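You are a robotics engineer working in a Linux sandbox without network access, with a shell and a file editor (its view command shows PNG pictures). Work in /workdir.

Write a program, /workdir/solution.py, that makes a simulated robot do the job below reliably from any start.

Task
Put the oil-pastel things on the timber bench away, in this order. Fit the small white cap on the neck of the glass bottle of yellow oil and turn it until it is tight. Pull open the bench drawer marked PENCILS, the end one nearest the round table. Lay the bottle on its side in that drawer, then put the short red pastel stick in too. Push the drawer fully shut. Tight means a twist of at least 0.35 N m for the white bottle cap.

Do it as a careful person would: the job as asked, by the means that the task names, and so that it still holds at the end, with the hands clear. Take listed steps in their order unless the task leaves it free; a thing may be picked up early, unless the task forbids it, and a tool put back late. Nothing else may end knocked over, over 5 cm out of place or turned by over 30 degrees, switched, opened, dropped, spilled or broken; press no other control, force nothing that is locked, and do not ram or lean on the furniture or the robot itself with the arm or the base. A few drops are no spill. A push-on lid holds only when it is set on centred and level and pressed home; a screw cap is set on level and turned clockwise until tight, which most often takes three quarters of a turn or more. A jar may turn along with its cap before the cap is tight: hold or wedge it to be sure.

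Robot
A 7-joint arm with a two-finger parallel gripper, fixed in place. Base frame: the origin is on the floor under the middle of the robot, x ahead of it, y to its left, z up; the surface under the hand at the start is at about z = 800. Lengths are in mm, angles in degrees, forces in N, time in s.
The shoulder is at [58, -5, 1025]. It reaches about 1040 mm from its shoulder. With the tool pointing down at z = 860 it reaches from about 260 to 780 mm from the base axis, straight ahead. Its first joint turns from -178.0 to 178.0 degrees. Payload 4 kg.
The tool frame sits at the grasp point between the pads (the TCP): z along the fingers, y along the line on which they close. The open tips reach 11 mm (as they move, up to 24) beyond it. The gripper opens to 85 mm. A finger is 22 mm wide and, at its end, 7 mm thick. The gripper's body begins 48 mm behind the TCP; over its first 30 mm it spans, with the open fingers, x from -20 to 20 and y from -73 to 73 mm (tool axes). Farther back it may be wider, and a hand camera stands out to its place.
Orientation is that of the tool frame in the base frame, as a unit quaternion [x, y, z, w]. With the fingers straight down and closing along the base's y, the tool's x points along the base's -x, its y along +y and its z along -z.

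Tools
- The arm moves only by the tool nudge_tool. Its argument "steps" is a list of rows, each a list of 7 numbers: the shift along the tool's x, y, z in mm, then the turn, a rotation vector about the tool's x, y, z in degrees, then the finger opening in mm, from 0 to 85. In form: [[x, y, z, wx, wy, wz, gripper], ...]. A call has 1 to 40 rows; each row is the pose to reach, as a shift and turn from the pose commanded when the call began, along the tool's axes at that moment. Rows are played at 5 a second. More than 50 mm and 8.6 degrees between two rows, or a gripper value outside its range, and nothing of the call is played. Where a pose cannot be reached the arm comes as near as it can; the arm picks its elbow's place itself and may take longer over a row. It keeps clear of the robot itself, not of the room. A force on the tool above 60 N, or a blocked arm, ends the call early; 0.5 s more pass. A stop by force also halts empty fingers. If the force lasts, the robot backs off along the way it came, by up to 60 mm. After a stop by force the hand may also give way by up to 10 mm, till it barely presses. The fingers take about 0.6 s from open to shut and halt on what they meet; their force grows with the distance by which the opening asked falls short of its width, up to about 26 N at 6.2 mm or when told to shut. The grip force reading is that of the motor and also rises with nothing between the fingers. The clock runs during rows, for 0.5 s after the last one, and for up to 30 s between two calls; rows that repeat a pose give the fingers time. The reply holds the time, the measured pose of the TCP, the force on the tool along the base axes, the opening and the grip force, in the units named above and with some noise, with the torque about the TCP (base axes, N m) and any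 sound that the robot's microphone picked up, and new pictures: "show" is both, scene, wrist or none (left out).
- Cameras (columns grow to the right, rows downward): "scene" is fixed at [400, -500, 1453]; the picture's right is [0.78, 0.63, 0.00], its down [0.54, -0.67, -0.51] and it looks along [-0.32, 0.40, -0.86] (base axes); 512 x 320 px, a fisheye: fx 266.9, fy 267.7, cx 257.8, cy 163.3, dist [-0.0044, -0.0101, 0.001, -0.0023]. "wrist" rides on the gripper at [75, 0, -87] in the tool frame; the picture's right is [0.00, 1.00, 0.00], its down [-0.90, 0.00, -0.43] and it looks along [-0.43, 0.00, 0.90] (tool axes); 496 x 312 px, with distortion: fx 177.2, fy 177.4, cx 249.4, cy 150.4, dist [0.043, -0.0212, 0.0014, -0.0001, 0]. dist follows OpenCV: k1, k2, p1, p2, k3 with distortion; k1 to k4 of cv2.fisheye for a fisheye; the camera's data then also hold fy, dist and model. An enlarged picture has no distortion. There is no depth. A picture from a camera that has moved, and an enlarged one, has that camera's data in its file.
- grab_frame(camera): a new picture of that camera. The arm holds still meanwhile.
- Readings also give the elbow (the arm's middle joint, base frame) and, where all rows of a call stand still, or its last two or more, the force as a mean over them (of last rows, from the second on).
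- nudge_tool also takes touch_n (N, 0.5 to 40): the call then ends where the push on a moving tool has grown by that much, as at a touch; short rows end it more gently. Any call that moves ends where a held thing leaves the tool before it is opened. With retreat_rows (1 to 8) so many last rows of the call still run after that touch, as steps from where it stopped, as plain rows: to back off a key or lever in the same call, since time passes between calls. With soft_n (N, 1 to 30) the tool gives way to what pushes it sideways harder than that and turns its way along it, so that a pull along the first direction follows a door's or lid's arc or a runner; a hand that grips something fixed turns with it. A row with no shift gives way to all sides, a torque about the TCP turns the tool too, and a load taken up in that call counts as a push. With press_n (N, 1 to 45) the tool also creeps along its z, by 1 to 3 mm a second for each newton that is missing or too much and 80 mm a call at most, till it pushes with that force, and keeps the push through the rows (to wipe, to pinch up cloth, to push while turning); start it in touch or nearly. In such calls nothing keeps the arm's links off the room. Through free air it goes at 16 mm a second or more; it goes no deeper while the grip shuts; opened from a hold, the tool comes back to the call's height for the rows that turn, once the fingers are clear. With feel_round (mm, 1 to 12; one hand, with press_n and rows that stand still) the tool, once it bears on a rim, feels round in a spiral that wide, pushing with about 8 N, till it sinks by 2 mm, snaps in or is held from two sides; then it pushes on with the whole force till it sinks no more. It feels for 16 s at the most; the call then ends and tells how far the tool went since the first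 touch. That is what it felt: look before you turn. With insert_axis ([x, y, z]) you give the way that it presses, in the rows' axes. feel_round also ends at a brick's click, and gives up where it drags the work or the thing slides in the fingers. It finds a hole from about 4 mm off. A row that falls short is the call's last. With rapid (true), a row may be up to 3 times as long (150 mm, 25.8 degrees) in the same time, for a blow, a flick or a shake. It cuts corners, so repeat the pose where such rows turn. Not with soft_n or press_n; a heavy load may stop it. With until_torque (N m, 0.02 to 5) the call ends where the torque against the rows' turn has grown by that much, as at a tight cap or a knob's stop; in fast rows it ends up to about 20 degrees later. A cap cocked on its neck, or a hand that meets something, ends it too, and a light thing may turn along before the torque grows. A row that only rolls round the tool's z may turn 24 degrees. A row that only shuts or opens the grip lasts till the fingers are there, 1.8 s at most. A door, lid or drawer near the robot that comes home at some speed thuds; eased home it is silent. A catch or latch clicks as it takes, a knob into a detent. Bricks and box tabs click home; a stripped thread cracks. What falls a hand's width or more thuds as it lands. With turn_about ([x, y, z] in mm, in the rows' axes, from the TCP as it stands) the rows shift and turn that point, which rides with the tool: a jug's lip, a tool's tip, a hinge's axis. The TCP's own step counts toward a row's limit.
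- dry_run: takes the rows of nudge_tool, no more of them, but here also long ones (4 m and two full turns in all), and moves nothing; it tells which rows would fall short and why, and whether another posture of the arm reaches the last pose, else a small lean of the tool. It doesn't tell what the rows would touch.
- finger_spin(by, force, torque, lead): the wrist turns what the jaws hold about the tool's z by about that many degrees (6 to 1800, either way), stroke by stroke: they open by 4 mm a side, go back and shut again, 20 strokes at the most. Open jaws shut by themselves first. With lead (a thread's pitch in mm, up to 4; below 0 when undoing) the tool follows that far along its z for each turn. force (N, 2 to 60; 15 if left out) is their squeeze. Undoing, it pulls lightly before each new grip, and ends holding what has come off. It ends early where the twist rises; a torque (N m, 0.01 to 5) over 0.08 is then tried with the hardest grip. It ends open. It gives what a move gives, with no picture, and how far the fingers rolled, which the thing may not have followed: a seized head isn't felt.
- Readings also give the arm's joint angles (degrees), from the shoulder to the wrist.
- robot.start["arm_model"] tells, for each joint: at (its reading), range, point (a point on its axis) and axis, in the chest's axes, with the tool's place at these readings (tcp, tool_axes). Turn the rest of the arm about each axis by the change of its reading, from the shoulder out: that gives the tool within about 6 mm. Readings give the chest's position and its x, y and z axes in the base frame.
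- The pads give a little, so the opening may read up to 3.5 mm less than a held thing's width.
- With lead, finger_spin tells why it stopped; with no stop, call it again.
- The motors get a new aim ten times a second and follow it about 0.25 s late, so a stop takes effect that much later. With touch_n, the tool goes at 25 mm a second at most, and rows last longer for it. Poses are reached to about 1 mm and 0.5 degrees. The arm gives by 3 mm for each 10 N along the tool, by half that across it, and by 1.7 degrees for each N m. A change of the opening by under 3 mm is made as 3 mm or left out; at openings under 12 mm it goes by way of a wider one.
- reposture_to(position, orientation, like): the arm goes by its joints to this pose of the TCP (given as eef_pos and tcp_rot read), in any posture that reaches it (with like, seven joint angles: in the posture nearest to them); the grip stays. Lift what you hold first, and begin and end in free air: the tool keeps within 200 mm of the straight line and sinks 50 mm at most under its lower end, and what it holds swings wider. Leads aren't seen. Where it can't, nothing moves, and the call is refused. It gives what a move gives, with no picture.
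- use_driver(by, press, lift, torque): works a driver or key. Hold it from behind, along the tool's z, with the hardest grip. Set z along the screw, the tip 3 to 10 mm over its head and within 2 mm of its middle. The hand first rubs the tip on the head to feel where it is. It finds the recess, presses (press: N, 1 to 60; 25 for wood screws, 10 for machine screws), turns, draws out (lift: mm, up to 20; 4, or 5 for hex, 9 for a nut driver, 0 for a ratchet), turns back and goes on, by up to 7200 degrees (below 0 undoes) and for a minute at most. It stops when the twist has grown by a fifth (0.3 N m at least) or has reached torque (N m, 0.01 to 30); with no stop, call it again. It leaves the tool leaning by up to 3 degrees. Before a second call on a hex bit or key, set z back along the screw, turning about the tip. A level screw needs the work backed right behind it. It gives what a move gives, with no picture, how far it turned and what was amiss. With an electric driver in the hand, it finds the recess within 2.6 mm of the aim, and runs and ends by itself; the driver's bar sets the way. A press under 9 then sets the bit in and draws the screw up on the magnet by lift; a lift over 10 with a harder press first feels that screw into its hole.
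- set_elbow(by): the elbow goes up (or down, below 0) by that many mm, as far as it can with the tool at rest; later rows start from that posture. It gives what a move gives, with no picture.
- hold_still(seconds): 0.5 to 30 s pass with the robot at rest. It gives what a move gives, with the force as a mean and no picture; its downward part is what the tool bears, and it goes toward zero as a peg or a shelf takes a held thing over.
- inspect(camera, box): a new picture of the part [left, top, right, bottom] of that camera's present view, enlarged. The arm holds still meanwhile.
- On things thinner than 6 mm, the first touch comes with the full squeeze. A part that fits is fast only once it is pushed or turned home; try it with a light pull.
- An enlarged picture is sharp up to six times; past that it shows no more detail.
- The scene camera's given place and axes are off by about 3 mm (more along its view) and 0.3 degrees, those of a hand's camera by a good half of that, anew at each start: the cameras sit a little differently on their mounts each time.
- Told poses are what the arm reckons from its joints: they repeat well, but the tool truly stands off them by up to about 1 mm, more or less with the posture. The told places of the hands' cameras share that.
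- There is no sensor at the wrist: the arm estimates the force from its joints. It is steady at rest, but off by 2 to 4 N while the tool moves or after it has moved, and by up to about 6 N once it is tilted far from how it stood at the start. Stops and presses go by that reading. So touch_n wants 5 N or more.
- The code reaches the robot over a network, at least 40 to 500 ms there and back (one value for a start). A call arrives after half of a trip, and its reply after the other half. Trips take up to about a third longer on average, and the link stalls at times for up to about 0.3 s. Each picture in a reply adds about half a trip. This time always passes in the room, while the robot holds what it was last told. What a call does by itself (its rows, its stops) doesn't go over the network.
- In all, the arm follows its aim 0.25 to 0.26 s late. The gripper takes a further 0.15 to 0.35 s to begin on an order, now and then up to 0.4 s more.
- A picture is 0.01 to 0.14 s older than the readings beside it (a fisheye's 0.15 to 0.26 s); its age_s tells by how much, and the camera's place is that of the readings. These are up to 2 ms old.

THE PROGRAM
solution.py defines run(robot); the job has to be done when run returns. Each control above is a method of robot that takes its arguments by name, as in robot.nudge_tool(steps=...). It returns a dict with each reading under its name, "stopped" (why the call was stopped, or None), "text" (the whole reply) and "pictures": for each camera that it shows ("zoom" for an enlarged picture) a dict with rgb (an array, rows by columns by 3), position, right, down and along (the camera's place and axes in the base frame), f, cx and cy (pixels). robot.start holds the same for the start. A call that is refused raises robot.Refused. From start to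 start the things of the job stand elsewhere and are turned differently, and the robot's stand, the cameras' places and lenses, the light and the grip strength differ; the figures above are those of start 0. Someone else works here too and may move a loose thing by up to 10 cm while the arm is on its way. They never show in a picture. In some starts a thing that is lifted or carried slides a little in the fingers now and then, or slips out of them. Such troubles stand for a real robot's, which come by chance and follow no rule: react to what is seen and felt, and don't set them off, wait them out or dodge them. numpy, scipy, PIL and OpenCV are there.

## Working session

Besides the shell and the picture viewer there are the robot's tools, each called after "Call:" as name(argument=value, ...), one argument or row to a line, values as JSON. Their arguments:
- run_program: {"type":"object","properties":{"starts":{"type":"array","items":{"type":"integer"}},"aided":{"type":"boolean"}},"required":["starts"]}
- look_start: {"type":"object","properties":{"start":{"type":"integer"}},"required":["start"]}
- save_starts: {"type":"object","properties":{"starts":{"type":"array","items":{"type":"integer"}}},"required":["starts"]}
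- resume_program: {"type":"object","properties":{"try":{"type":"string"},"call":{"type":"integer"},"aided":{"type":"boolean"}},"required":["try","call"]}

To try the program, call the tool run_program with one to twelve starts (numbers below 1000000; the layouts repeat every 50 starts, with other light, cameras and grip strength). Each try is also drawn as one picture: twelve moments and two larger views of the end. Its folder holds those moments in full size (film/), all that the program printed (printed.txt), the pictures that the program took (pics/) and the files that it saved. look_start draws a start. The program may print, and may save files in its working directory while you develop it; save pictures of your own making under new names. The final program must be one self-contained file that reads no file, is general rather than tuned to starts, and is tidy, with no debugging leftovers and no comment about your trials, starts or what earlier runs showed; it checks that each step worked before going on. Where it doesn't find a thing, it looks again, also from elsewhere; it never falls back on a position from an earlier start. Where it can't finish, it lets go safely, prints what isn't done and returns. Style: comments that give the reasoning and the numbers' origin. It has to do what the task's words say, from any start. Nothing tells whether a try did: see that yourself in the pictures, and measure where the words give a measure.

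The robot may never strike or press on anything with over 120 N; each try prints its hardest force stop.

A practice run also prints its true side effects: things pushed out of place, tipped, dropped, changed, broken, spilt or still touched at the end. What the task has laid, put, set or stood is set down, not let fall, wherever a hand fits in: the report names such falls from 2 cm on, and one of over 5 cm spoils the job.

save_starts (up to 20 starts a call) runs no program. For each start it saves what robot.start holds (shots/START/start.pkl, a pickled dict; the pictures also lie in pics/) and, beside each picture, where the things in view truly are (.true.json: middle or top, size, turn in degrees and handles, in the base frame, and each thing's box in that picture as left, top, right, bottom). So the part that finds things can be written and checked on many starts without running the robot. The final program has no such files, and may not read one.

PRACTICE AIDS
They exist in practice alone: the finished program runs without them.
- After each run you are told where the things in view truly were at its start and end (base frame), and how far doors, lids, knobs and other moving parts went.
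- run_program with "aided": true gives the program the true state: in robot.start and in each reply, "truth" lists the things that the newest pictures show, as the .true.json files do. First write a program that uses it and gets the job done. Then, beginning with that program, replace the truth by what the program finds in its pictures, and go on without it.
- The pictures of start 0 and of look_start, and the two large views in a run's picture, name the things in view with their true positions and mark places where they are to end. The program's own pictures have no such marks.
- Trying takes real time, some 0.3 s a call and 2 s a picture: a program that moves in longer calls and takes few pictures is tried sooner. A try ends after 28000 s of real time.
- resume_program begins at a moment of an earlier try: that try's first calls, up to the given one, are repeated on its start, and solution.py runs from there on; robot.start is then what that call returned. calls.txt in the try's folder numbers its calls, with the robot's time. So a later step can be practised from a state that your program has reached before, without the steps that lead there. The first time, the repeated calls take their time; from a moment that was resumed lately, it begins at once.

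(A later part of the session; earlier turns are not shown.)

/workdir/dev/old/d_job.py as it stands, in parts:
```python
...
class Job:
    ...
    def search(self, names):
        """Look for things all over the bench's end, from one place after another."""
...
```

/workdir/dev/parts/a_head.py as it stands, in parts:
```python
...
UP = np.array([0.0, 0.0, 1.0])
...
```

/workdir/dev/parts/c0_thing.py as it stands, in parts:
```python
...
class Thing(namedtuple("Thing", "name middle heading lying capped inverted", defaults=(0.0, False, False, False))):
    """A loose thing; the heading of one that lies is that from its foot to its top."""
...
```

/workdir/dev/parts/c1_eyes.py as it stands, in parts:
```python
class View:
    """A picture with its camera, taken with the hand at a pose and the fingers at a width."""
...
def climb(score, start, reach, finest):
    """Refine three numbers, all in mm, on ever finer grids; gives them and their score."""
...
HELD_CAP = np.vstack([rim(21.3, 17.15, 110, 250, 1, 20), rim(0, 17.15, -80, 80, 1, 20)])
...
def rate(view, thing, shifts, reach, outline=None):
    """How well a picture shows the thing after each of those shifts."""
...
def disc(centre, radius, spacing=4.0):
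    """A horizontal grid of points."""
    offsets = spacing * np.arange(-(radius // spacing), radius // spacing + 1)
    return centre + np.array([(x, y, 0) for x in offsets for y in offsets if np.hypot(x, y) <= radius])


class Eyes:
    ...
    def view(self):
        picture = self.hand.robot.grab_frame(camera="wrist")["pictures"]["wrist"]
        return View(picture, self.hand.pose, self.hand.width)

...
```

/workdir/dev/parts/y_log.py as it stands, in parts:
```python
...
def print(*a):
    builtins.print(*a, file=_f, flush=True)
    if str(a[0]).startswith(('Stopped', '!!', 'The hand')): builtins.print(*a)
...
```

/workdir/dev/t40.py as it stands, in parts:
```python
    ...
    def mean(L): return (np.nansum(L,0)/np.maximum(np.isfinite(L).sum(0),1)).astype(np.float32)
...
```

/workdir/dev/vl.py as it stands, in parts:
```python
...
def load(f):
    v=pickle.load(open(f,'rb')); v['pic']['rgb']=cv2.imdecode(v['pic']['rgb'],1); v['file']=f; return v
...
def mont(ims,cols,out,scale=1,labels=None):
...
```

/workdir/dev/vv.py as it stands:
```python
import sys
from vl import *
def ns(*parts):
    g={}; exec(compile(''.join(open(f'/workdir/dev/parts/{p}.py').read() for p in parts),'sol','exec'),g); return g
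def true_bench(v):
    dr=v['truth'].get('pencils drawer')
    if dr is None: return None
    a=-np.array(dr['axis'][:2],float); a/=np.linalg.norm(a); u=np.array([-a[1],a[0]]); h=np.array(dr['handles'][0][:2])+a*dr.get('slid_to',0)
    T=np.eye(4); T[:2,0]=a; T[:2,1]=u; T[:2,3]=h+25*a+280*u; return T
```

View /workdir/view/m.png

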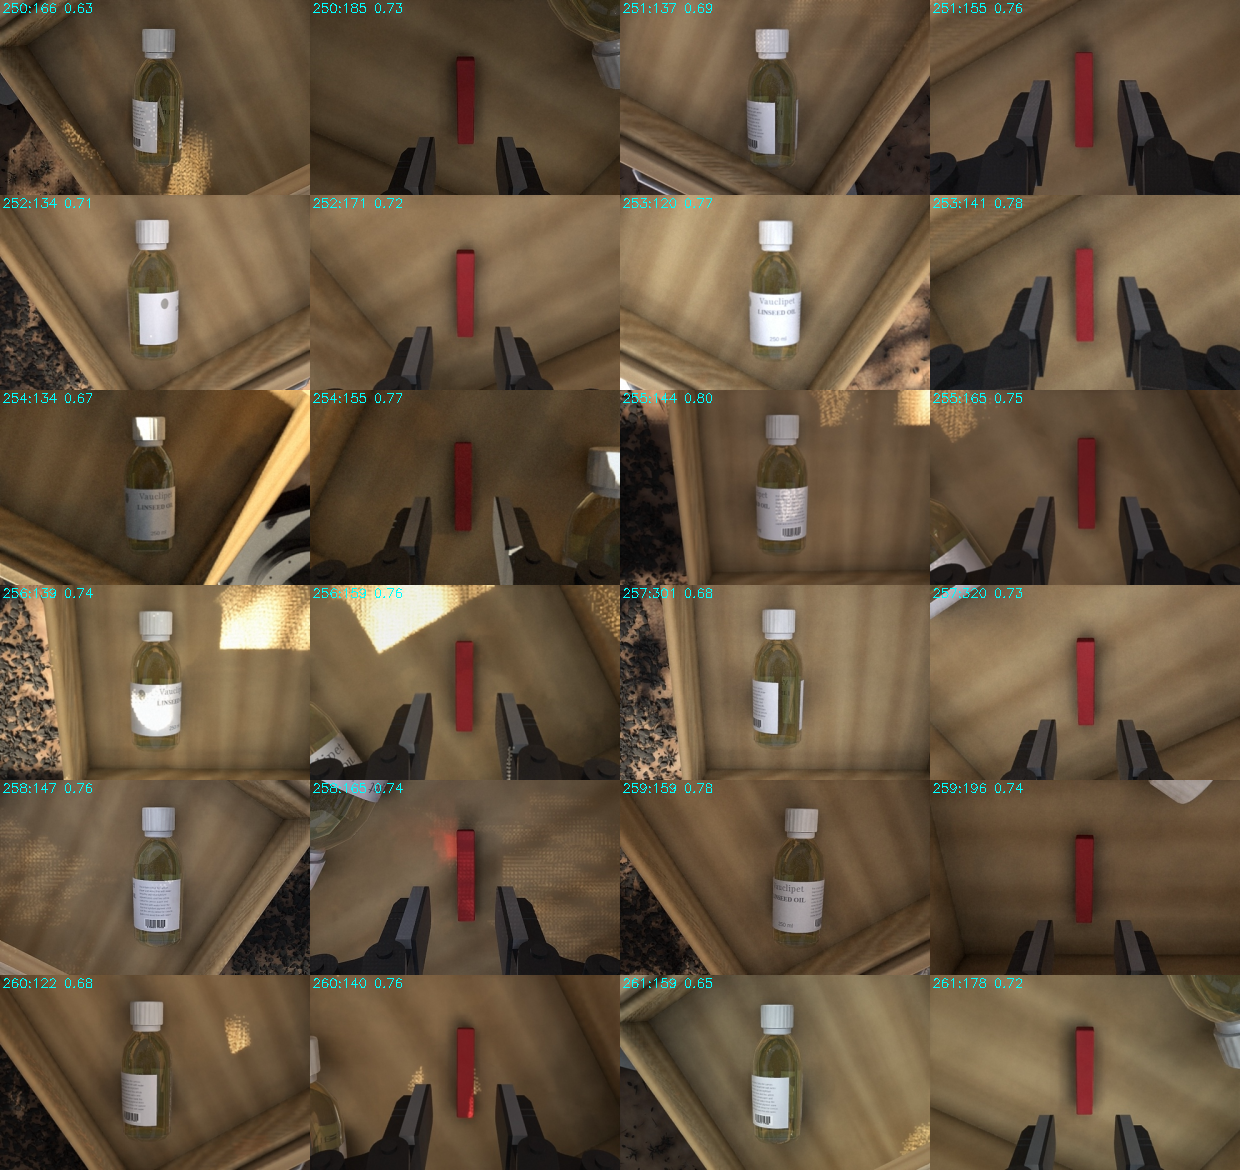

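Call:
run_program(
  starts=[262,263,264,265,266,267,268,269,271,272,273,274],
)

```text
start 262: the program ran to its end; ended at 618 s after 369 calls; force stops 0; side effects: none; picture: runs/046_start262/film.png
truly, at the start (base frame, mm): linseed oil bottle middle [618.0, 584.0, 871.0], turned -130.0 degrees; pencils drawer middle [728.0, 329.0, 670.0], slid to 0.0 (shut 0.0, open 340.0); dark red pastel middle [602.0, 222.0, 806.0], turned 54.0 degrees
truly, at the end (base frame, mm): pencils drawer middle [728.0, 329.0, 670.0], slid to 0.0 (shut 0.0, open 340.0)
truly, parts that move: pencils drawer slides from 0 (shut) to 340 (open) mm: 0 at the start, 0 to 299.7 on the way, 0 at the end; rags drawer slides from 0 (shut) to 340 (open) mm: 0 at the start, 0 to 0 on the way, 0 at the end
!! cap not on 53
!! let go 63
!! cap not on 80
!! let go 90
!! cap not on 108
!! let go 118
!! cap not on 135
!! let go 145
!! cap not on 162
!! let go 172
!! sag 32.0 [611.4 309.5 873.8]
!! let go 287
!! again bottle [649.  345.4 829. ] None
!! pick failed bottle 305

start 263: the program ran to its end; ended at 382 s after 194 calls; force stops 0; side effects: none; picture: runs/046_start263/film.png
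truly, at the start (base frame, mm): linseed oil bottle middle [853.0, -26.0, 871.0], turned 48.0 degrees; pencils drawer middle [799.0, -308.0, 670.0], slid to 0.0 (shut 0.0, open 340.0); dark red pastel middle [820.0, -213.0, 806.0], turned 134.0 degrees; white bottle cap middle [622.0, -226.0, 811.0], turned -45.0 degrees
truly, at the end (base frame, mm): pencils drawer middle [799.0, -308.0, 670.0], slid to 0.0 (shut 0.0, open 340.0)
truly, parts that move: pencils drawer slides from 0 (shut) to 340 (open) mm: 0 at the start, 0 to 298.3 on the way, 0 at the end; rags drawer slides from 0 (shut) to 340 (open) mm: 0 at the start, 0 to 0 on the way, 0 at the end
!! torque 0.31

start 264: the program ran to its end; ended at 290 s after 155 calls; force stops 0; side effects: none; picture: runs/046_start264/film.png
truly, at the start (base frame, mm): linseed oil bottle middle [902.0, -71.0, 871.0], turned 140.0 degrees; pencils drawer middle [799.0, -308.0, 670.0], slid to 0.0 (shut 0.0, open 340.0); dark red pastel middle [682.0, -277.0, 806.0], turned -95.0 degrees; white bottle cap middle [622.0, -226.0, 811.0], turned -45.0 degrees
truly, at the end (base frame, mm): pencils drawer middle [799.0, -308.0, 670.0], slid to -0.0 (shut 0.0, open 340.0)
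truly, parts that move: pencils drawer slides from 0 (shut) to 340 (open) mm: 0 at the start, 0 to 297.9 on the way, -0 at the end; rags drawer slides from 0 (shut) to 340 (open) mm: 0 at the start, 0 to 0 on the way, 0 at the end

start 265: the program ran to its end; ended at 305 s after 154 calls; force stops 0; side effects: none; picture: runs/046_start265/film.png
truly, at the start (base frame, mm): linseed oil bottle middle [591.0, -234.0, 871.0], turned 172.0 degrees; pencils drawer middle [697.0, -233.0, 670.0], slid to 0.0 (shut 0.0, open 340.0); dark red pastel middle [812.0, -126.0, 806.0], turned 171.0 degrees; white bottle cap middle [630.0, -50.0, 811.0], turned -90.0 degrees
truly, at the end (base frame, mm): pencils drawer middle [697.0, -233.0, 670.0], slid to 0.0 (shut 0.0, open 340.0)
truly, parts that move: pencils drawer slides from 0 (shut) to 340 (open) mm: 0 at the start, 0 to 299.4 on the way, 0 at the end; rags drawer slides from 0 (shut) to 340 (open) mm: 0 at the start, 0 to 0 on the way, 0 at the end

start 266: the program ran to its end; ended at 361 s after 175 calls; force stops 0; side effects: none; picture: runs/046_start266/film.png
truly, at the start (base frame, mm): linseed oil bottle middle [153.0, 981.0, 871.0], turned 9.0 degrees; pencils drawer middle [232.0, 697.0, 670.0], slid to 0.0 (shut 0.0, open 340.0); dark red pastel middle [202.0, 859.0, 806.0], turned -107.0 degrees
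truly, at the end (base frame, mm): pencils drawer middle [232.0, 697.0, 670.0], slid to -0.0 (shut 0.0, open 340.0)
truly, parts that move: pencils drawer slides from 0 (shut) to 340 (open) mm: 0 at the start, 0 to 277.8 on the way, -0 at the end; rags drawer slides from 0 (shut) to 340 (open) mm: 0 at the start, 0 to 0 on the way, 0 at the end

start 267: the program ran to its end; ended at 314 s after 168 calls; force stops 0; side effects: none; picture: runs/046_start267/film.png
truly, at the start (base frame, mm): linseed oil bottle middle [803.0, 360.0, 871.0], turned -27.0 degrees; pencils drawer middle [747.0, 417.0, 670.0], slid to 0.0 (shut 0.0, open 340.0); dark red pastel middle [646.0, 532.0, 806.0], turned -67.0 degrees
truly, at the end (base frame, mm): pencils drawer middle [747.0, 417.0, 670.0], slid to 0.0 (shut 0.0, open 340.0)
truly, parts that move: pencils drawer slides from 0 (shut) to 340 (open) mm: 0 at the start, 0 to 297.6 on the way, 0 at the end; rags drawer slides from 0 (shut) to 340 (open) mm: 0 at the start, 0 to 0 on the way, 0 at the end

start 268: the program ran to its end; ended at 342 s after 173 calls; force stops 0; side effects: none; picture: runs/046_start268/film.png
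truly, at the start (base frame, mm): linseed oil bottle middle [618.0, 639.0, 871.0], turned -6.0 degrees; pencils drawer middle [728.0, 399.0, 670.0], slid to 0.0 (shut 0.0, open 340.0); dark red pastel middle [954.0, 420.0, 806.0], turned 110.0 degrees
truly, at the end (base frame, mm): pencils drawer middle [728.0, 399.0, 670.0], slid to 0.0 (shut 0.0, open 340.0)
truly, parts that move: pencils drawer slides from 0 (shut) to 340 (open) mm: 0 at the start, 0 to 296.4 on the way, 0 at the end; rags drawer slides from 0 (shut) to 340 (open) mm: 0 at the start, 0 to 0 on the way, 0 at the end; easel board turns from 0 (shut) to 65 (open) degrees: -0 at the start, -0 to -0 on the way, -0 at the end

start 269: the program ran to its end; ended at 318 s after 178 calls; force stops 0; side effects: none; picture: runs/046_start269/film.png
truly, at the start (base frame, mm): linseed oil bottle middle [1034.0, -104.0, 871.0], turned -89.0 degrees; pencils drawer middle [747.0, -183.0, 670.0], slid to 0.0 (shut 0.0, open 340.0); dark red pastel middle [823.0, -211.0, 806.0], turned 137.0 degrees
truly, at the end (base frame, mm): pencils drawer middle [747.0, -183.0, 670.0], slid to -0.0 (shut 0.0, open 340.0)
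truly, parts that move: pencils drawer slides from 0 (shut) to 340 (open) mm: 0 at the start, 0 to 298.8 on the way, -0 at the end; rags drawer slides from 0 (shut) to 340 (open) mm: 0 at the start, 0 to 0 on the way, 0 at the end

start 271: the program ran to its end; ended at 347 s after 175 calls; force stops 0; side effects: none; picture: runs/046_start271/film.png
truly, at the start (base frame, mm): linseed oil bottle middle [524.0, 443.0, 871.0], turned 3.0 degrees; pencils drawer middle [647.0, 367.0, 670.0], slid to 0.0 (shut 0.0, open 340.0); dark red pastel middle [793.0, 425.0, 806.0], turned 6.0 degrees
truly, at the end (base frame, mm): pencils drawer middle [647.0, 367.0, 670.0], slid to 0.0 (shut 0.0, open 340.0)
truly, parts that move: pencils drawer slides from 0 (shut) to 340 (open) mm: 0 at the start, 0 to 274.9 on the way, 0 at the end; rags drawer slides from 0 (shut) to 340 (open) mm: 0 at the start, 0 to 0 on the way, 0 at the end

start 272: the program ran to its end; ended at 429 s after 209 calls; force stops 0; side effects: none; picture: runs/046_start272/film.png
truly, at the start (base frame, mm): linseed oil bottle middle [872.0, 100.0, 871.0], turned 45.0 degrees; pencils drawer middle [799.0, -237.0, 670.0], slid to 0.0 (shut 0.0, open 340.0); dark red pastel middle [712.0, -272.0, 806.0], turned -5.0 degrees; white bottle cap middle [622.0, -155.0, 811.0], turned -45.0 degrees
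truly, at the end (base frame, mm): pencils drawer middle [799.0, -237.0, 670.0], slid to -0.0 (shut 0.0, open 340.0)
truly, parts that move: pencils drawer slides from 0 (shut) to 340 (open) mm: 0 at the start, 0 to 295.4 on the way, -0 at the end; rags drawer slides from 0 (shut) to 340 (open) mm: 0 at the start, 0 to 0 on the way, 0 at the end
!! torque 0.33

start 273: the program ran to its end; ended at 323 s after 174 calls; force stops 0; side effects: none; picture: runs/046_start273/film.png
truly, at the start (base frame, mm): linseed oil bottle middle [724.0, 553.0, 871.0], turned -101.0 degrees; pencils drawer middle [597.0, 367.0, 670.0], slid to 0.0 (shut 0.0, open 340.0); dark red pastel middle [614.0, 129.0, 806.0], turned -78.0 degrees
truly, at the end (base frame, mm): pencils drawer middle [597.0, 367.0, 670.0], slid to 0.0 (shut 0.0, open 340.0)
truly, parts that move: pencils drawer slides from 0 (shut) to 340 (open) mm: 0 at the start, 0 to 228.7 on the way, 0 at the end; rags drawer slides from 0 (shut) to 340 (open) mm: 0 at the start, 0 to 0 on the way, 0 at the end; easel board turns from 0 (shut) to 65 (open) degrees: -0 at the start, -0 to -0 on the way, -0 at the end

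start 274: the program ran to its end; ended at 315 s after 169 calls; force stops 0; side effects: none; picture: runs/046_start274/film.png
truly, at the start (base frame, mm): linseed oil bottle middle [805.0, 241.0, 871.0], turned -162.0 degrees; pencils drawer middle [647.0, 317.0, 670.0], slid to 0.0 (shut 0.0, open 340.0); dark red pastel middle [620.0, 233.0, 806.0], turned -49.0 degrees
truly, at the end (base frame, mm): pencils drawer middle [647.0, 317.0, 670.0], slid to 0.0 (shut 0.0, open 340.0)
truly, parts that move: pencils drawer slides from 0 (shut) to 340 (open) mm: 0 at the start, 0 to 279.2 on the way, 0 at the end; rags drawer slides from 0 (shut) to 340 (open) mm: 0 at the start, 0 to 0 on the way, 0 at the end; easel board turns from 0 (shut) to 65 (open) degrees: -0 at the start, -0 to -0 on the way, -0 at the end
```

```bash
cd /workdir; d=runs/046_start262; grep -n "CAPNECK\|!!\|LOOK bottle\|TORQUE\|SAG" $d/log.txt | cut -c1-170; awk '$1>=280 && $1<=306' $d/log.txt | cut -c1-200 | grep -v PIC; ls $d | grep cap_and
```

```text
14:  LOOK bottle [619.3 581.8 872. ] 0  score 0.52 change 1.7 
16:  LOOK bottle [718.8 674.6 871. ] 0  score 0.25 change 3.0 
18:  LOOK bottle [611.7 533.6 871.2] 0  score 0.22 change 2.3 
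26:  LOOK bottle [618.5 581.3 872.8] 0  score 0.50 change 1.2 
29:  LOOK bottle [620.5 582.1 870.5] 0  score 0.36 change 3.1 
33:  LOOK bottle [616.8 583.3 872.8] 0  score 0.40 change 4.5 
64:  LOOK bottle [615.9 319.5 869.5] -46  score 0.63 change 3.6 
67:  CAPNECK (None, array([616.3, 319.8, 941.5])) from [616.5 320.1 965.8] [615.9 319.5 869.5] [None, None]
68:!! cap not on 53
79:!! let go 63
98:  LOOK bottle [615.7 319.7 869.2] -46  score 0.62 change 0.4 
101:  CAPNECK (None, array([615.2, 320.2, 944.9])) from [615.1 319.1 965.5] [615.7 319.7 869.2] [None, None]
102:!! cap not on 80
113:!! let go 90
133:  LOOK bottle [615.7 319.5 869.2] -46  score 0.63 change 0.2 
136:  CAPNECK (None, array([616. , 320.1, 942. ])) from [615.6 319.9 967.3] [615.7 319.5 869.2] [None, None]
137:!! cap not on 108
148:!! let go 118
167:  LOOK bottle [615.9 319.2 869. ] -46  score 0.63 change 0.4 
170:  CAPNECK (None, array([615.2, 320.6, 944.8])) from [616.2 318.9 966.9] [615.9 319.2 869. ] [None, None]
171:!! cap not on 135
182:!! let go 145
201:  LOOK bottle [615.4 319.5 870.2] -46  score 0.57 change 1.4 
204:  CAPNECK (None, array([615.8, 320.2, 944.1])) from [615.1 319.9 966.8] [615.4 319.5 870.2] [None, None]
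205:!! cap not on 162
216:!! let go 172
235:  LOOK bottle [616.7 319.7 868. ] -46  score 0.59 change 2.6 
238:  CAPNECK (array([617.8, 321.1, 963.8]), array([614.9, 320. , 944.9])) from [616.1 320.2 966.3] [616.7 319.7 868. ] [None, None]
275:  TORQUE 0.43
300:  TORQUE 0.42
320:  LOOK bottle [611.2 309.7 871. ] -46  score 0.43 change 11.7 
323:  LOOK bottle [610.9 309.5 871.8] -46  score 0.42 change 2.5 
326:  LOOK bottle [608.9 311.2 873.5] -46  score 0.34 change 3.7 
330:  LOOK bottle [611.4 309.5 873.8] -46  score 0.40 change 3.1 
337:!! sag 32.0 [611.4 309.5 873.8]
346:!! let go 287
351:  LOOK bottle [742.5 723.7 829. ] 162 lying score 0.29 change 1.4 
353:  LOOK bottle [635.  246.8 829. ] 226 lying score 0.34 change 4.0 
355:  LOOK bottle [602.1 211.9 829. ] 69 lying score 0.26 change 14.8 
359:  LOOK bottle [649.  345.4 829. ] 234 lying score 0.44 change 3.2 
361:  LOOK bottle [346.7 116.3 667. ] 216 lying score 0.25 change 14.6 
363:  LOOK bottle [615.  621.6 829. ] 130 lying score 0.20 change 44.1 
367:  LOOK bottle [630.  329.4 829. ] 578 lying score 0.21 change 45.1 
370:  LOOK bottle [628.  314.4 829. ] 482 lying score 0.28 change 12.2 
372:  LOOK bottle [629.  249.4 829. ] 936 lying score 0.29 change 36.4 
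374:  LOOK bottle [598.  218.4 829. ] 787 lying score 0.25 change 191.1 
375:!! again bottle [649.  345.4 829. ] None
376:!! pick failed bottle 305
380:  LOOK bottle [611.7 308.1 873.8] 0  score 0.49 change 2.9 
382:  LOOK bottle [620.6 236.4 829. ] 583 lying score 0.29 change 46.6 
384:  LOOK bottle [694.  357.3 829. ] 208 lying score 0.30 change 8.0 
389:  LOOK bottle [610.7 309.8 871.8] 0  score 0.42 change 2.8 
392:  LOOK bottle [610.4 309.8 873.8] 0  score 0.57 change 2.0 
396:  LOOK bottle [609.4 308.8 874.2] 0  score 0.55 change 1.5 
402:  SAG -0.0 [609.4 308.8 874.2]
408:  SAG -2.0 [609.4 308.8 874.2]
415:  LOOK bottle [529.   47.5 667. ] 81 lying score 0.63 change 14.2 
280 t441 grip<let_go p [608.0, 308.7, 896.6] F [-0.8, -0.4, -0.5] M [-0.04, -0.27, -0.07] w 56.3 26.6 j [34, 53, 38, 115, -125, 81, 147] mean force: [-0.8, -0.5, -0.63]
281 t442 go<let_go p [608.4, 307.8, 896.3] F [-0.7, -1.7, 1.7] M [-0.17, -0.24, 0.04] w 56.3 26.5 j [34, 53, 38, 115, -125, 81, 147] 
282 t443 feel<set_down<let_go p [608.4, 308.4, 896.3] F [-0.7, 0.0, 0.3] M [0.06, -0.3, -0.04] w 56.3 26.9 j [34, 53, 38, 116, -125, 81, 147] stopped in row 3: the force on the tool changed by as much
283 t445 feel<set_down<let_go p [607.6, 308.4, 896.1] F [-0.2, -0.3, 0.0] M [0.15, -0.43, 0.13] w 56.3 27.0 j [34, 53, 38, 116, -125, 81, 148] stopped in row 5: the force on the tool changed by as muc
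284 t447 grip<set_down<let_go p [607.3, 308.3, 896.0] F [-1.0, 0.1, -0.2] M [0.0, -0.28, 0.05] w 81.9 0.1 j [34, 53, 38, 116, -125, 81, 147] mean force: [-1.01, 0.0, -0.17]
285 t448 grip<let_go p [607.3, 308.3, 895.8] F [-1.1, 0.4, -0.3] M [-0.01, -0.29, 0.02] w 81.9 0.1 j [34, 53, 38, 116, -125, 81, 147] mean force: [-1.19, 0.19, -0.34]
286 t449 go<let_go p [588.7, 276.4, 911.0] F [-1.2, 1.1, 0.5] M [-0.28, -0.22, -0.16] w 81.9 0.1 j [32, 50, 40, 120, -121, 84, 150] 
287 t451 go<let_go p [588.6, 275.7, 1020.0] F [-2.0, -0.7, -0.3] M [-0.12, -0.32, -0.16] w 81.9 0.0 j [36, 35, 46, 117, -110, 75, 136] 
288 t455 reposture<travel<travel<look_from_above<need<lay_bottle p [492.8, 313.2, 1036.2] F [-0.6, 0.6, -0.4] M [-0.13, -0.11, 0.03] w 81.9 0.0 j [31, 24, 25, 95, -58, 69, 79] 
289 t460 reposture<travel<travel<look_from_above<need<lay_bottle p [593.4, 276.5, 1166.6] F [-0.7, 0.5, -0.8] M [-0.02, -0.05, -0.05] w 81.9 0.0 j [27, 17, -1, 72, 0, 59, 0] 
294 t469 reposture<travel<travel<look_from_above<need<lay_bottle p [293.8, 43.9, 1166.6] F [-0.7, -0.1, 0.3] M [0.01, -0.08, 0.06] w 81.9 0.0 j [9, -34, 0, 114, -1, 68, 1] 
299 t486 reposture<travel<travel<pick<lay_bottle p [603.7, 323.3, 1019.8] F [-0.5, -0.7, -0.1] M [0.06, 0.06, 0.04] w 81.9 0.1 j [41, 51, 36, 36, -28, 98, -147] 
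300 t487 grip<pick<lay_bottle p [603.7, 323.3, 1019.8] F [-0.5, -0.7, -0.3] M [0.06, 0.06, 0.04] w 85.1 0.0 j [40, 51, 36, 36, -28, 98, -147] mean force: [-0.55, -0.59, -0.29]
306 t498 reposture<travel<travel<look_from_above<need<lay_bottle p [536.0, 246.7, 1165.3] F [-0.6, 0.1, -1.0] M [-0.06, -0.3, 0.06] w 85.1 0.1 j [28, 4, 1, 94, -1, 43, 1] 
v053_cap_and_neck.pkl
v080_cap_and_neck.pkl
v108_cap_and_neck.pkl
v135_cap_and_neck.pkl
v162_cap_and_neck.pkl
v189_cap_and_neck.pkl
```

```bash
cd /workdir/dev; cat vl.py | head -40; cat > t49.py <<'E'
from t6 import *
import sys
ims=[];labs=[]
for f in sys.argv[2:]:
  for ff in sorted(glob.glob('/workdir/runs/'+f)):
    v=load(ff); ims.append(v['pic']['rgb']); labs.append(ff[14:-4])
mont(ims,int(sys.argv[1]),'/workdir/view/m.png',1,labs)
E
python t49.py 3 '046_start262/v053*' '046_start262/v162*' '046_start262/v189*' '046_start262/v290*' '046_start262/v29[2]*' '046_start262/v29[56]*' '046_start262/v30[178]*' '046_start262/v0[12][0-9]_close_look.pkl' | head; ls ../runs/046_start262 | grep -c close
```

```text
import pickle,glob,cv2,numpy as np
def load(f):
    v=pickle.load(open(f,'rb')); v['pic']['rgb']=cv2.imdecode(v['pic']['rgb'],1); v['file']=f; return v
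def files(tag,runs='0[12][0-9]_*'):
    return sorted(glob.glob(f'/workdir/runs/{runs}/v*_{tag}.pkl'))
def mont(ims,cols,out,scale=1,labels=None):
    ims=[cv2.resize(i,None,fx=scale,fy=scale,interpolation=cv2.INTER_AREA if scale<1 else cv2.INTER_CUBIC) if scale!=1 else i for i in ims]
    h=max(i.shape[0] for i in ims); w=max(i.shape[1] for i in ims); rows=-(-len(ims)//cols)
    M=np.zeros((rows*h,cols*w,3),np.uint8)
    for k,i in enumerate(ims):
        if i.ndim==2: i=np.dstack([i]*3)
        y,x=k//cols*h,k%cols*w; M[y:y+i.shape[0],x:x+i.shape[1]]=i
        if labels: cv2.putText(M,str(labels[k]),(x+2,y+12),0,0.42,(0,255,255),1)
    cv2.imwrite(out,M[...,::-1])
def lab(f): p=f.split('/'); return p[-2].split('start')[1]+':'+p[-1][1:4]
57
```

View /workdir/view/m.png

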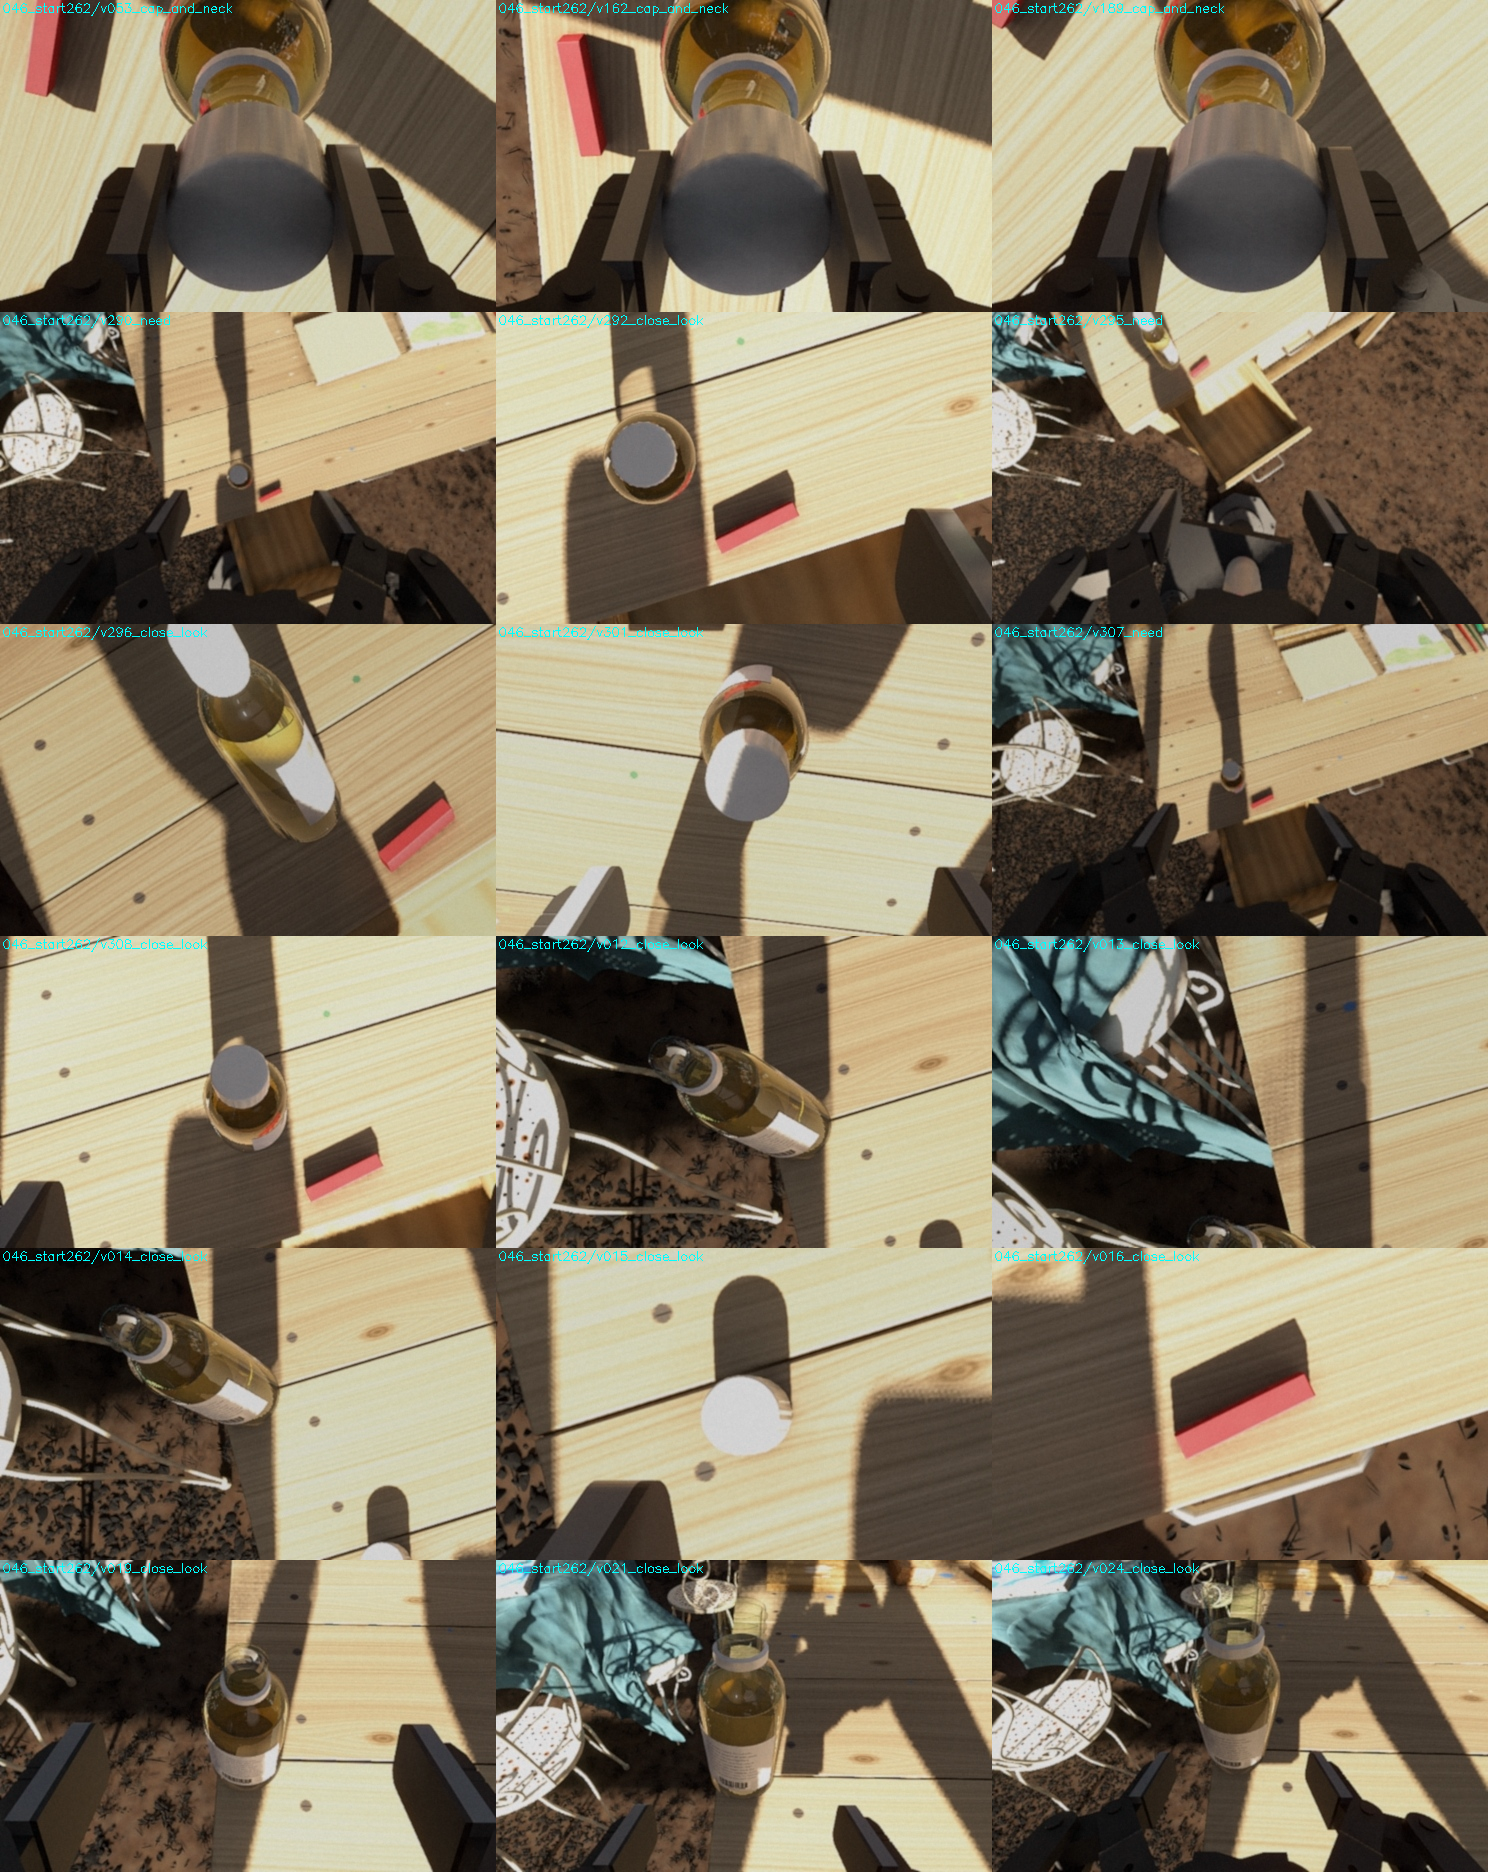

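```bash
cd /workdir/dev; cat > t50.py <<'E'
from t6 import *
import re,sys
rows=[]
fs=sorted(glob.glob('/workdir/runs/03[0-9]_*/v*_cap_and_neck.pkl')+glob.glob('/workdir/runs/04*/v*_cap_and_neck.pkl'))
for f in fs[int(sys.argv[1])::2]:
    v=load(f); n=int(f.split('/')[-1][1:4]); L=open(f.rsplit('/',1)[0]+'/log.txt').read().split('\n')
    i=[k for k,l in enumerate(L) if l.startswith(f'{n} PIC')][0]
    m=re.search(r'from \[(.*?)\] \[(.*?)\]',L[i+1]); 
    if not m: continue
    cap=Thing('cap',np.array(m.group(1).split(),float)); view=View(v['pic'],v['pose'],85.0); w0=view.white.copy(); out={}
    for name,img in (('white',w0),('plain2',2*view.plain),('plain3',3*view.plain),('w5',w0+3*view.plain),('half',0.5*w0+2*view.plain)):
        view.white=img; thing,outline=cap,HELD_CAP
        shifts = np.vstack([disc(height * UP, 10, 1.5) for height in (-6, -3, 0, 3)])
        start = shifts[np.argmax(rate(view, thing, shifts, 1.5, outline))]
        best, score = climb(lambda tries, reach: rate(view, thing, tries, reach, outline), start, 1.0, 0.25)
        out[name]=(best@v['pose'][:3,:3],score)
    rows.append((lab(f),out))
pickle.dump(rows,open(f'/tmp/d50_{sys.argv[1]}.pkl','wb'))
E
python t50.py 0 & python t50.py 1; wait; python - <<'E'
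import pickle,numpy as np
np.set_printoptions(precision=2,suppress=True,linewidth=150)
D=pickle.load(open('/tmp/d50_0.pkl','rb'))+pickle.load(open('/tmp/d50_1.pkl','rb')); print(len(D))
for k in D[0][1]:
    s=np.array([d[1][k][1] for d in D]); e=np.array([d[1][k][0]-d[1]['white'][0] for d in D if d[1]['white'][1]>0.45]); b=np.array([d[1][k][0] for d in D])
    print(k,np.percentile(s,[0,2,5,10,50]),'diff mean',e.mean(0),'sd',e.std(0),'max',np.abs(e).max(0),'own',b.mean(0),b.std(0))
for d in sorted(D,key=lambda d:d[1]['white'][1])[:14]: print(d[0],*[f'{k} {v[0]} {v[1]:.2f}' for k,v in d[1].items() if k in('white','plain3','half')])
for d in sorted(D,key=lambda d:d[1]['plain3'][1])[:5]: print(d[0],*[f'{k} {v[0]} {v[1]:.2f}' for k,v in d[1].items() if k in('white','plain3','half')])
E
```

```text
Traceback (most recent call last):
  File "/workdir/dev/t50.py", line 7, in <module>
    i=[k for k,l in enumerate(L) if l.startswith(f'{n} PIC')][0]
      ~~~~~~~~~~~~~~~~~~~~~~~~~~~~~~~~~~~~~~~~~~~~~~~~~~~~~~~^^^
IndexError: list index out of range
Traceback (most recent call last):
  File "/workdir/dev/t50.py", line 7, in <module>
    i=[k for k,l in enumerate(L) if l.startswith(f'{n} PIC')][0]
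      ~~~~~~~~~~~~~~~~~~~~~~~~~~~~~~~~~~~~~~~~~~~~~~~~~~~~~~~^^^
IndexError: list index out of range
Traceback (most recent call last):
  File "<stdin>", line 3, in <module>
FileNotFoundError: [Errno 2] No such file or directory: '/tmp/d50_0.pkl'
```

```bash
cd /workdir/dev; sed -i "s/    i=\[k for k,l in enumerate(L) if l.startswith(f'{n} PIC')\]\[0\]/    i=[k for k,l in enumerate(L) if l.startswith(f'{n} PIC')]\n    if not i: continue\n    i=i[0]/" t50.py
cat > t51.py <<'E'
import pickle,numpy as np
np.set_printoptions(precision=2,suppress=True,linewidth=150)
D=pickle.load(open('/tmp/d50_0.pkl','rb'))+pickle.load(open('/tmp/d50_1.pkl','rb')); print(len(D))
for k in D[0][1]:
    s=np.array([d[1][k][1] for d in D]); e=np.array([d[1][k][0]-d[1]['white'][0] for d in D if d[1]['white'][1]>0.45]); b=np.array([d[1][k][0] for d in D])
    print(k,np.percentile(s,[0,2,5,10,50]),'diff mean',e.mean(0),'sd',e.std(0),'max',np.abs(e).max(0),'own',b.mean(0),b.std(0))
for d in sorted(D,key=lambda d:d[1]['white'][1])[:14]: print(d[0],*[f'{k} {v[0]} {v[1]:.2f}' for k,v in d[1].items() if k in('white','plain3','half')])
for d in sorted(D,key=lambda d:d[1]['plain3'][1])[:5]: print(d[0],*[f'{k} {v[0]} {v[1]:.2f}' for k,v in d[1].items() if k in('white','plain3','half')])
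E
python t50.py 0 & python t50.py 1; wait; python t51.py
```

```text
250
white [0.14 0.31 0.48 0.53 0.61] diff mean [0. 0. 0.] sd [0. 0. 0.] max [0. 0. 0.] own [-0.21 -0.1  -0.26] [1.51 1.07 1.81]
plain2 [0.26 0.32 0.41 0.43 0.48] diff mean [ 0.1   0.04 -0.12] sd [0.3  0.26 0.48] max [1.62 1.28 1.88] own [ 0.03 -0.06 -0.21] [0.92 1.04 1.29]
plain3 [0.31 0.39 0.48 0.51 0.55] diff mean [ 0.07  0.03 -0.09] sd [0.3  0.26 0.49] max [1.14 1.28 1.88] own [-0.01 -0.08 -0.17] [0.92 1.04 1.29]
w5 [0.24 0.42 0.63 0.65 0.72] diff mean [-0.11  0.01  0.18] sd [0.35 0.23 0.57] max [1.91 1.06 2.5 ] own [-0.2  -0.09  0.12] [0.96 1.09 1.35]
half [0.18 0.35 0.54 0.56 0.62] diff mean [-0.02  0.02  0.05] sd [0.28 0.23 0.47] max [1.79 1.25 2.38] own [-0.1  -0.08 -0.01] [0.92 1.08 1.34]
262:108 white [-5.66  2.01 -9.  ] 0.14 plain3 [-0.94  1.43  1.62] 0.40 half [-0.66  2.53  2.48] 0.31
262:135 white [-7.56  1.1  -9.41] 0.15 plain3 [-0.27  0.36  0.25] 0.38 half [-1.87  1.09  1.99] 0.35
262:162 white [-8.46  1.56 -8.52] 0.17 plain3 [-0.27  0.06 -1.25] 0.34 half [ 2.38 -2.81 -3.87] 0.18
262:080 white [-8.15  0.51 -8.68] 0.17 plain3 [ 0.54  2.2  -0.61] 0.39 half [0.21 2.05 0.14] 0.32
262:053 white [-7.51 -0.01 -9.22] 0.18 plain3 [ 0.33  1.61 -0.5 ] 0.35 half [-0.41  1.75  1.13] 0.30
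260:052 white [13.24  1.08 -1.05] 0.32 plain3 [10.5   0.68  1.71] 0.31 half [9.76 0.3  2.71] 0.32
262:189 white [-1.63  0.75  2.5 ] 0.36 plain3 [-0.25 -0.87 -0.63] 0.36 half [-1.13  0.75  1.62] 0.42
216:072 white [ 0.54  2.52 -0.87] 0.45 plain3 [ 0.11  2.06 -0.37] 0.49 half [-0.5   1.94  0.5 ] 0.49
24:086 white [-0.16  1.32 -0.87] 0.46 plain3 [-0.5   0.95 -0.5 ] 0.54 half [-0.75  0.84  0.01] 0.55
165:032 white [ 0.68  2.08 -0.37] 0.47 plain3 [0.43 0.79 0.13] 0.55 half [-1.11  1.14  2.01] 0.54
158:049 white [-0.84 -2.7  -2.38] 0.47 plain3 [ 0.28 -3.34 -4.  ] 0.48 half [-0.84 -2.7  -2.5 ] 0.50
274:066 white [-0.68 -0.57  1.12] 0.47 plain3 [-0.23 -0.63  0.37] 0.48 half [-0.5  -0.56  0.75] 0.52
269:055 white [-0.85  0.23 -0.  ] 0.48 plain3 [-0.92  0.34  0.25] 0.48 half [-0.98  0.45  0.25] 0.51
215:178 white [ 0.45  1.21 -0.37] 0.48 plain3 [-0.49  1.57  1.5 ] 0.54 half [-0.74  1.53  2.  ] 0.57
260:052 white [13.24  1.08 -1.05] 0.32 plain3 [10.5   0.68  1.71] 0.31 half [9.76 0.3  2.71] 0.32
262:162 white [-8.46  1.56 -8.52] 0.17 plain3 [-0.27  0.06 -1.25] 0.34 half [ 2.38 -2.81 -3.87] 0.18
262:053 white [-7.51 -0.01 -9.22] 0.18 plain3 [ 0.33  1.61 -0.5 ] 0.35 half [-0.41  1.75  1.13] 0.30
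262:189 white [-1.63  0.75  2.5 ] 0.36 plain3 [-0.25 -0.87 -0.63] 0.36 half [-1.13  0.75  1.62] 0.42
262:135 white [-7.56  1.1  -9.41] 0.15 plain3 [-0.27  0.36  0.25] 0.38 half [-1.87  1.09  1.99] 0.35
```

```bash
cd /workdir/dev; grep -n -A12 "^4[89] " ../runs/045_start260/log.txt | cut -c1-220 | head -30; python t49.py 3 '045_start260/v*cap_and_neck*' '045_start260/v04[0-9]_close*'
```

```text
60:48 t98 go<cap_bottle p [551.9, 412.2, 994.2] F [0.1, -0.6, -1.6] M [0.11, -0.1, 0.04] w 33.9 25.5 j [40, 52, 1, 36, -1, 93, 140] 
61:49 t100 go<cap_bottle p [612.8, 261.6, 995.1] F [-0.5, 0.3, 1.3] M [-0.23, 0.0, 0.05] w 34.4 25.7 j [26, 45, 1, 49, -1, 86, 155] 
62-50 PIC zoom<close_look<find_again<look_again<cap_bottle
63-  LOOK bottle [613.1 260.9 870. ] -1  score 0.69 change 1.8 
64-51 t102 go<set_cap_on<cap_bottle p [613.0, 261.1, 981.6] F [-0.8, -1.0, 0.5] M [0.11, -0.23, 0.02] w 34.4 25.8 j [26, 45, 1, 51, -1, 84, 156] 
65-52 PIC zoom<cap_and_neck<set_cap_on<cap_bottle
66-  CAPNECK (array([612.7, 260.4, 953.3]), array([614.1, 261. , 939.2])) from [613.1 261.1 966.3] [613.1 260.9 870. ] [None, None]
67-53 t104 go<settle<set_cap_on<cap_bottle p [614.0, 262.3, 983.9] F [-0.1, -0.8, -1.1] M [0.13, -0.08, -0.07] w 34.4 25.7 j [26, 46, 1, 49, -1, 86, 155] 
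68-54 t107 feel<set_cap_on<cap_bottle p [614.0, 261.5, 966.6] F [-0.5, -1.3, 1.0] M [0.08, -0.12, 0.07] w 34.4 25.3 j [26, 46, 1, 51, 0, 83, 155] stopped in row 11: the force on the tool changed by as much as was asked; 
69-55 t109 press<run_cap_down<cap_bottle p [614.1, 261.1, 966.6] F [-2.1, -2.5, 10.1] M [-0.14, 0.2, 0.06] w 34.4 25.9 j [26, 46, 1, 52, 0, 82, 155] mean force: [-1.88, -2.41, 8.81]
70-56 t117 twist<run_cap_down<cap_bottle p [615.3, 262.0, 963.5] F [0.5, -0.8, 9.9] M [-0.17, -0.04, 0.19] w 34.4 25.2 j [44, 51, 49, 53, -36, 88, -96] 
71-57 t119 press<run_cap_down<cap_bottle p [614.7, 262.2, 963.6] F [-0.6, -1.7, -0.5] M [0.18, -0.15, -0.02] w 34.4 25.8 j [44, 51, 49, 53, -36, 88, -96] mean force: [0.32, -1.36, 1.98]
72-58 t122 grip<run_cap_down<cap_bottle p [614.7, 262.1, 963.4] F [-0.3, -1.8, 0.2] M [0.21, -0.05, -0.02] w 85.1 0.1 j [44, 51, 49, 54, -36, 88, -96] mean force: [-0.39, -1.73, 0.1]
73-59 t125 go<tighten_cap<cap_bottle p [614.3, 261.1, 915.9] F [0.1, -0.2, 1.2] M [0.06, -0.02, 0.06] w 85.1 0.1 j [40, 50, 35, 58, -27, 79, -35] 
```

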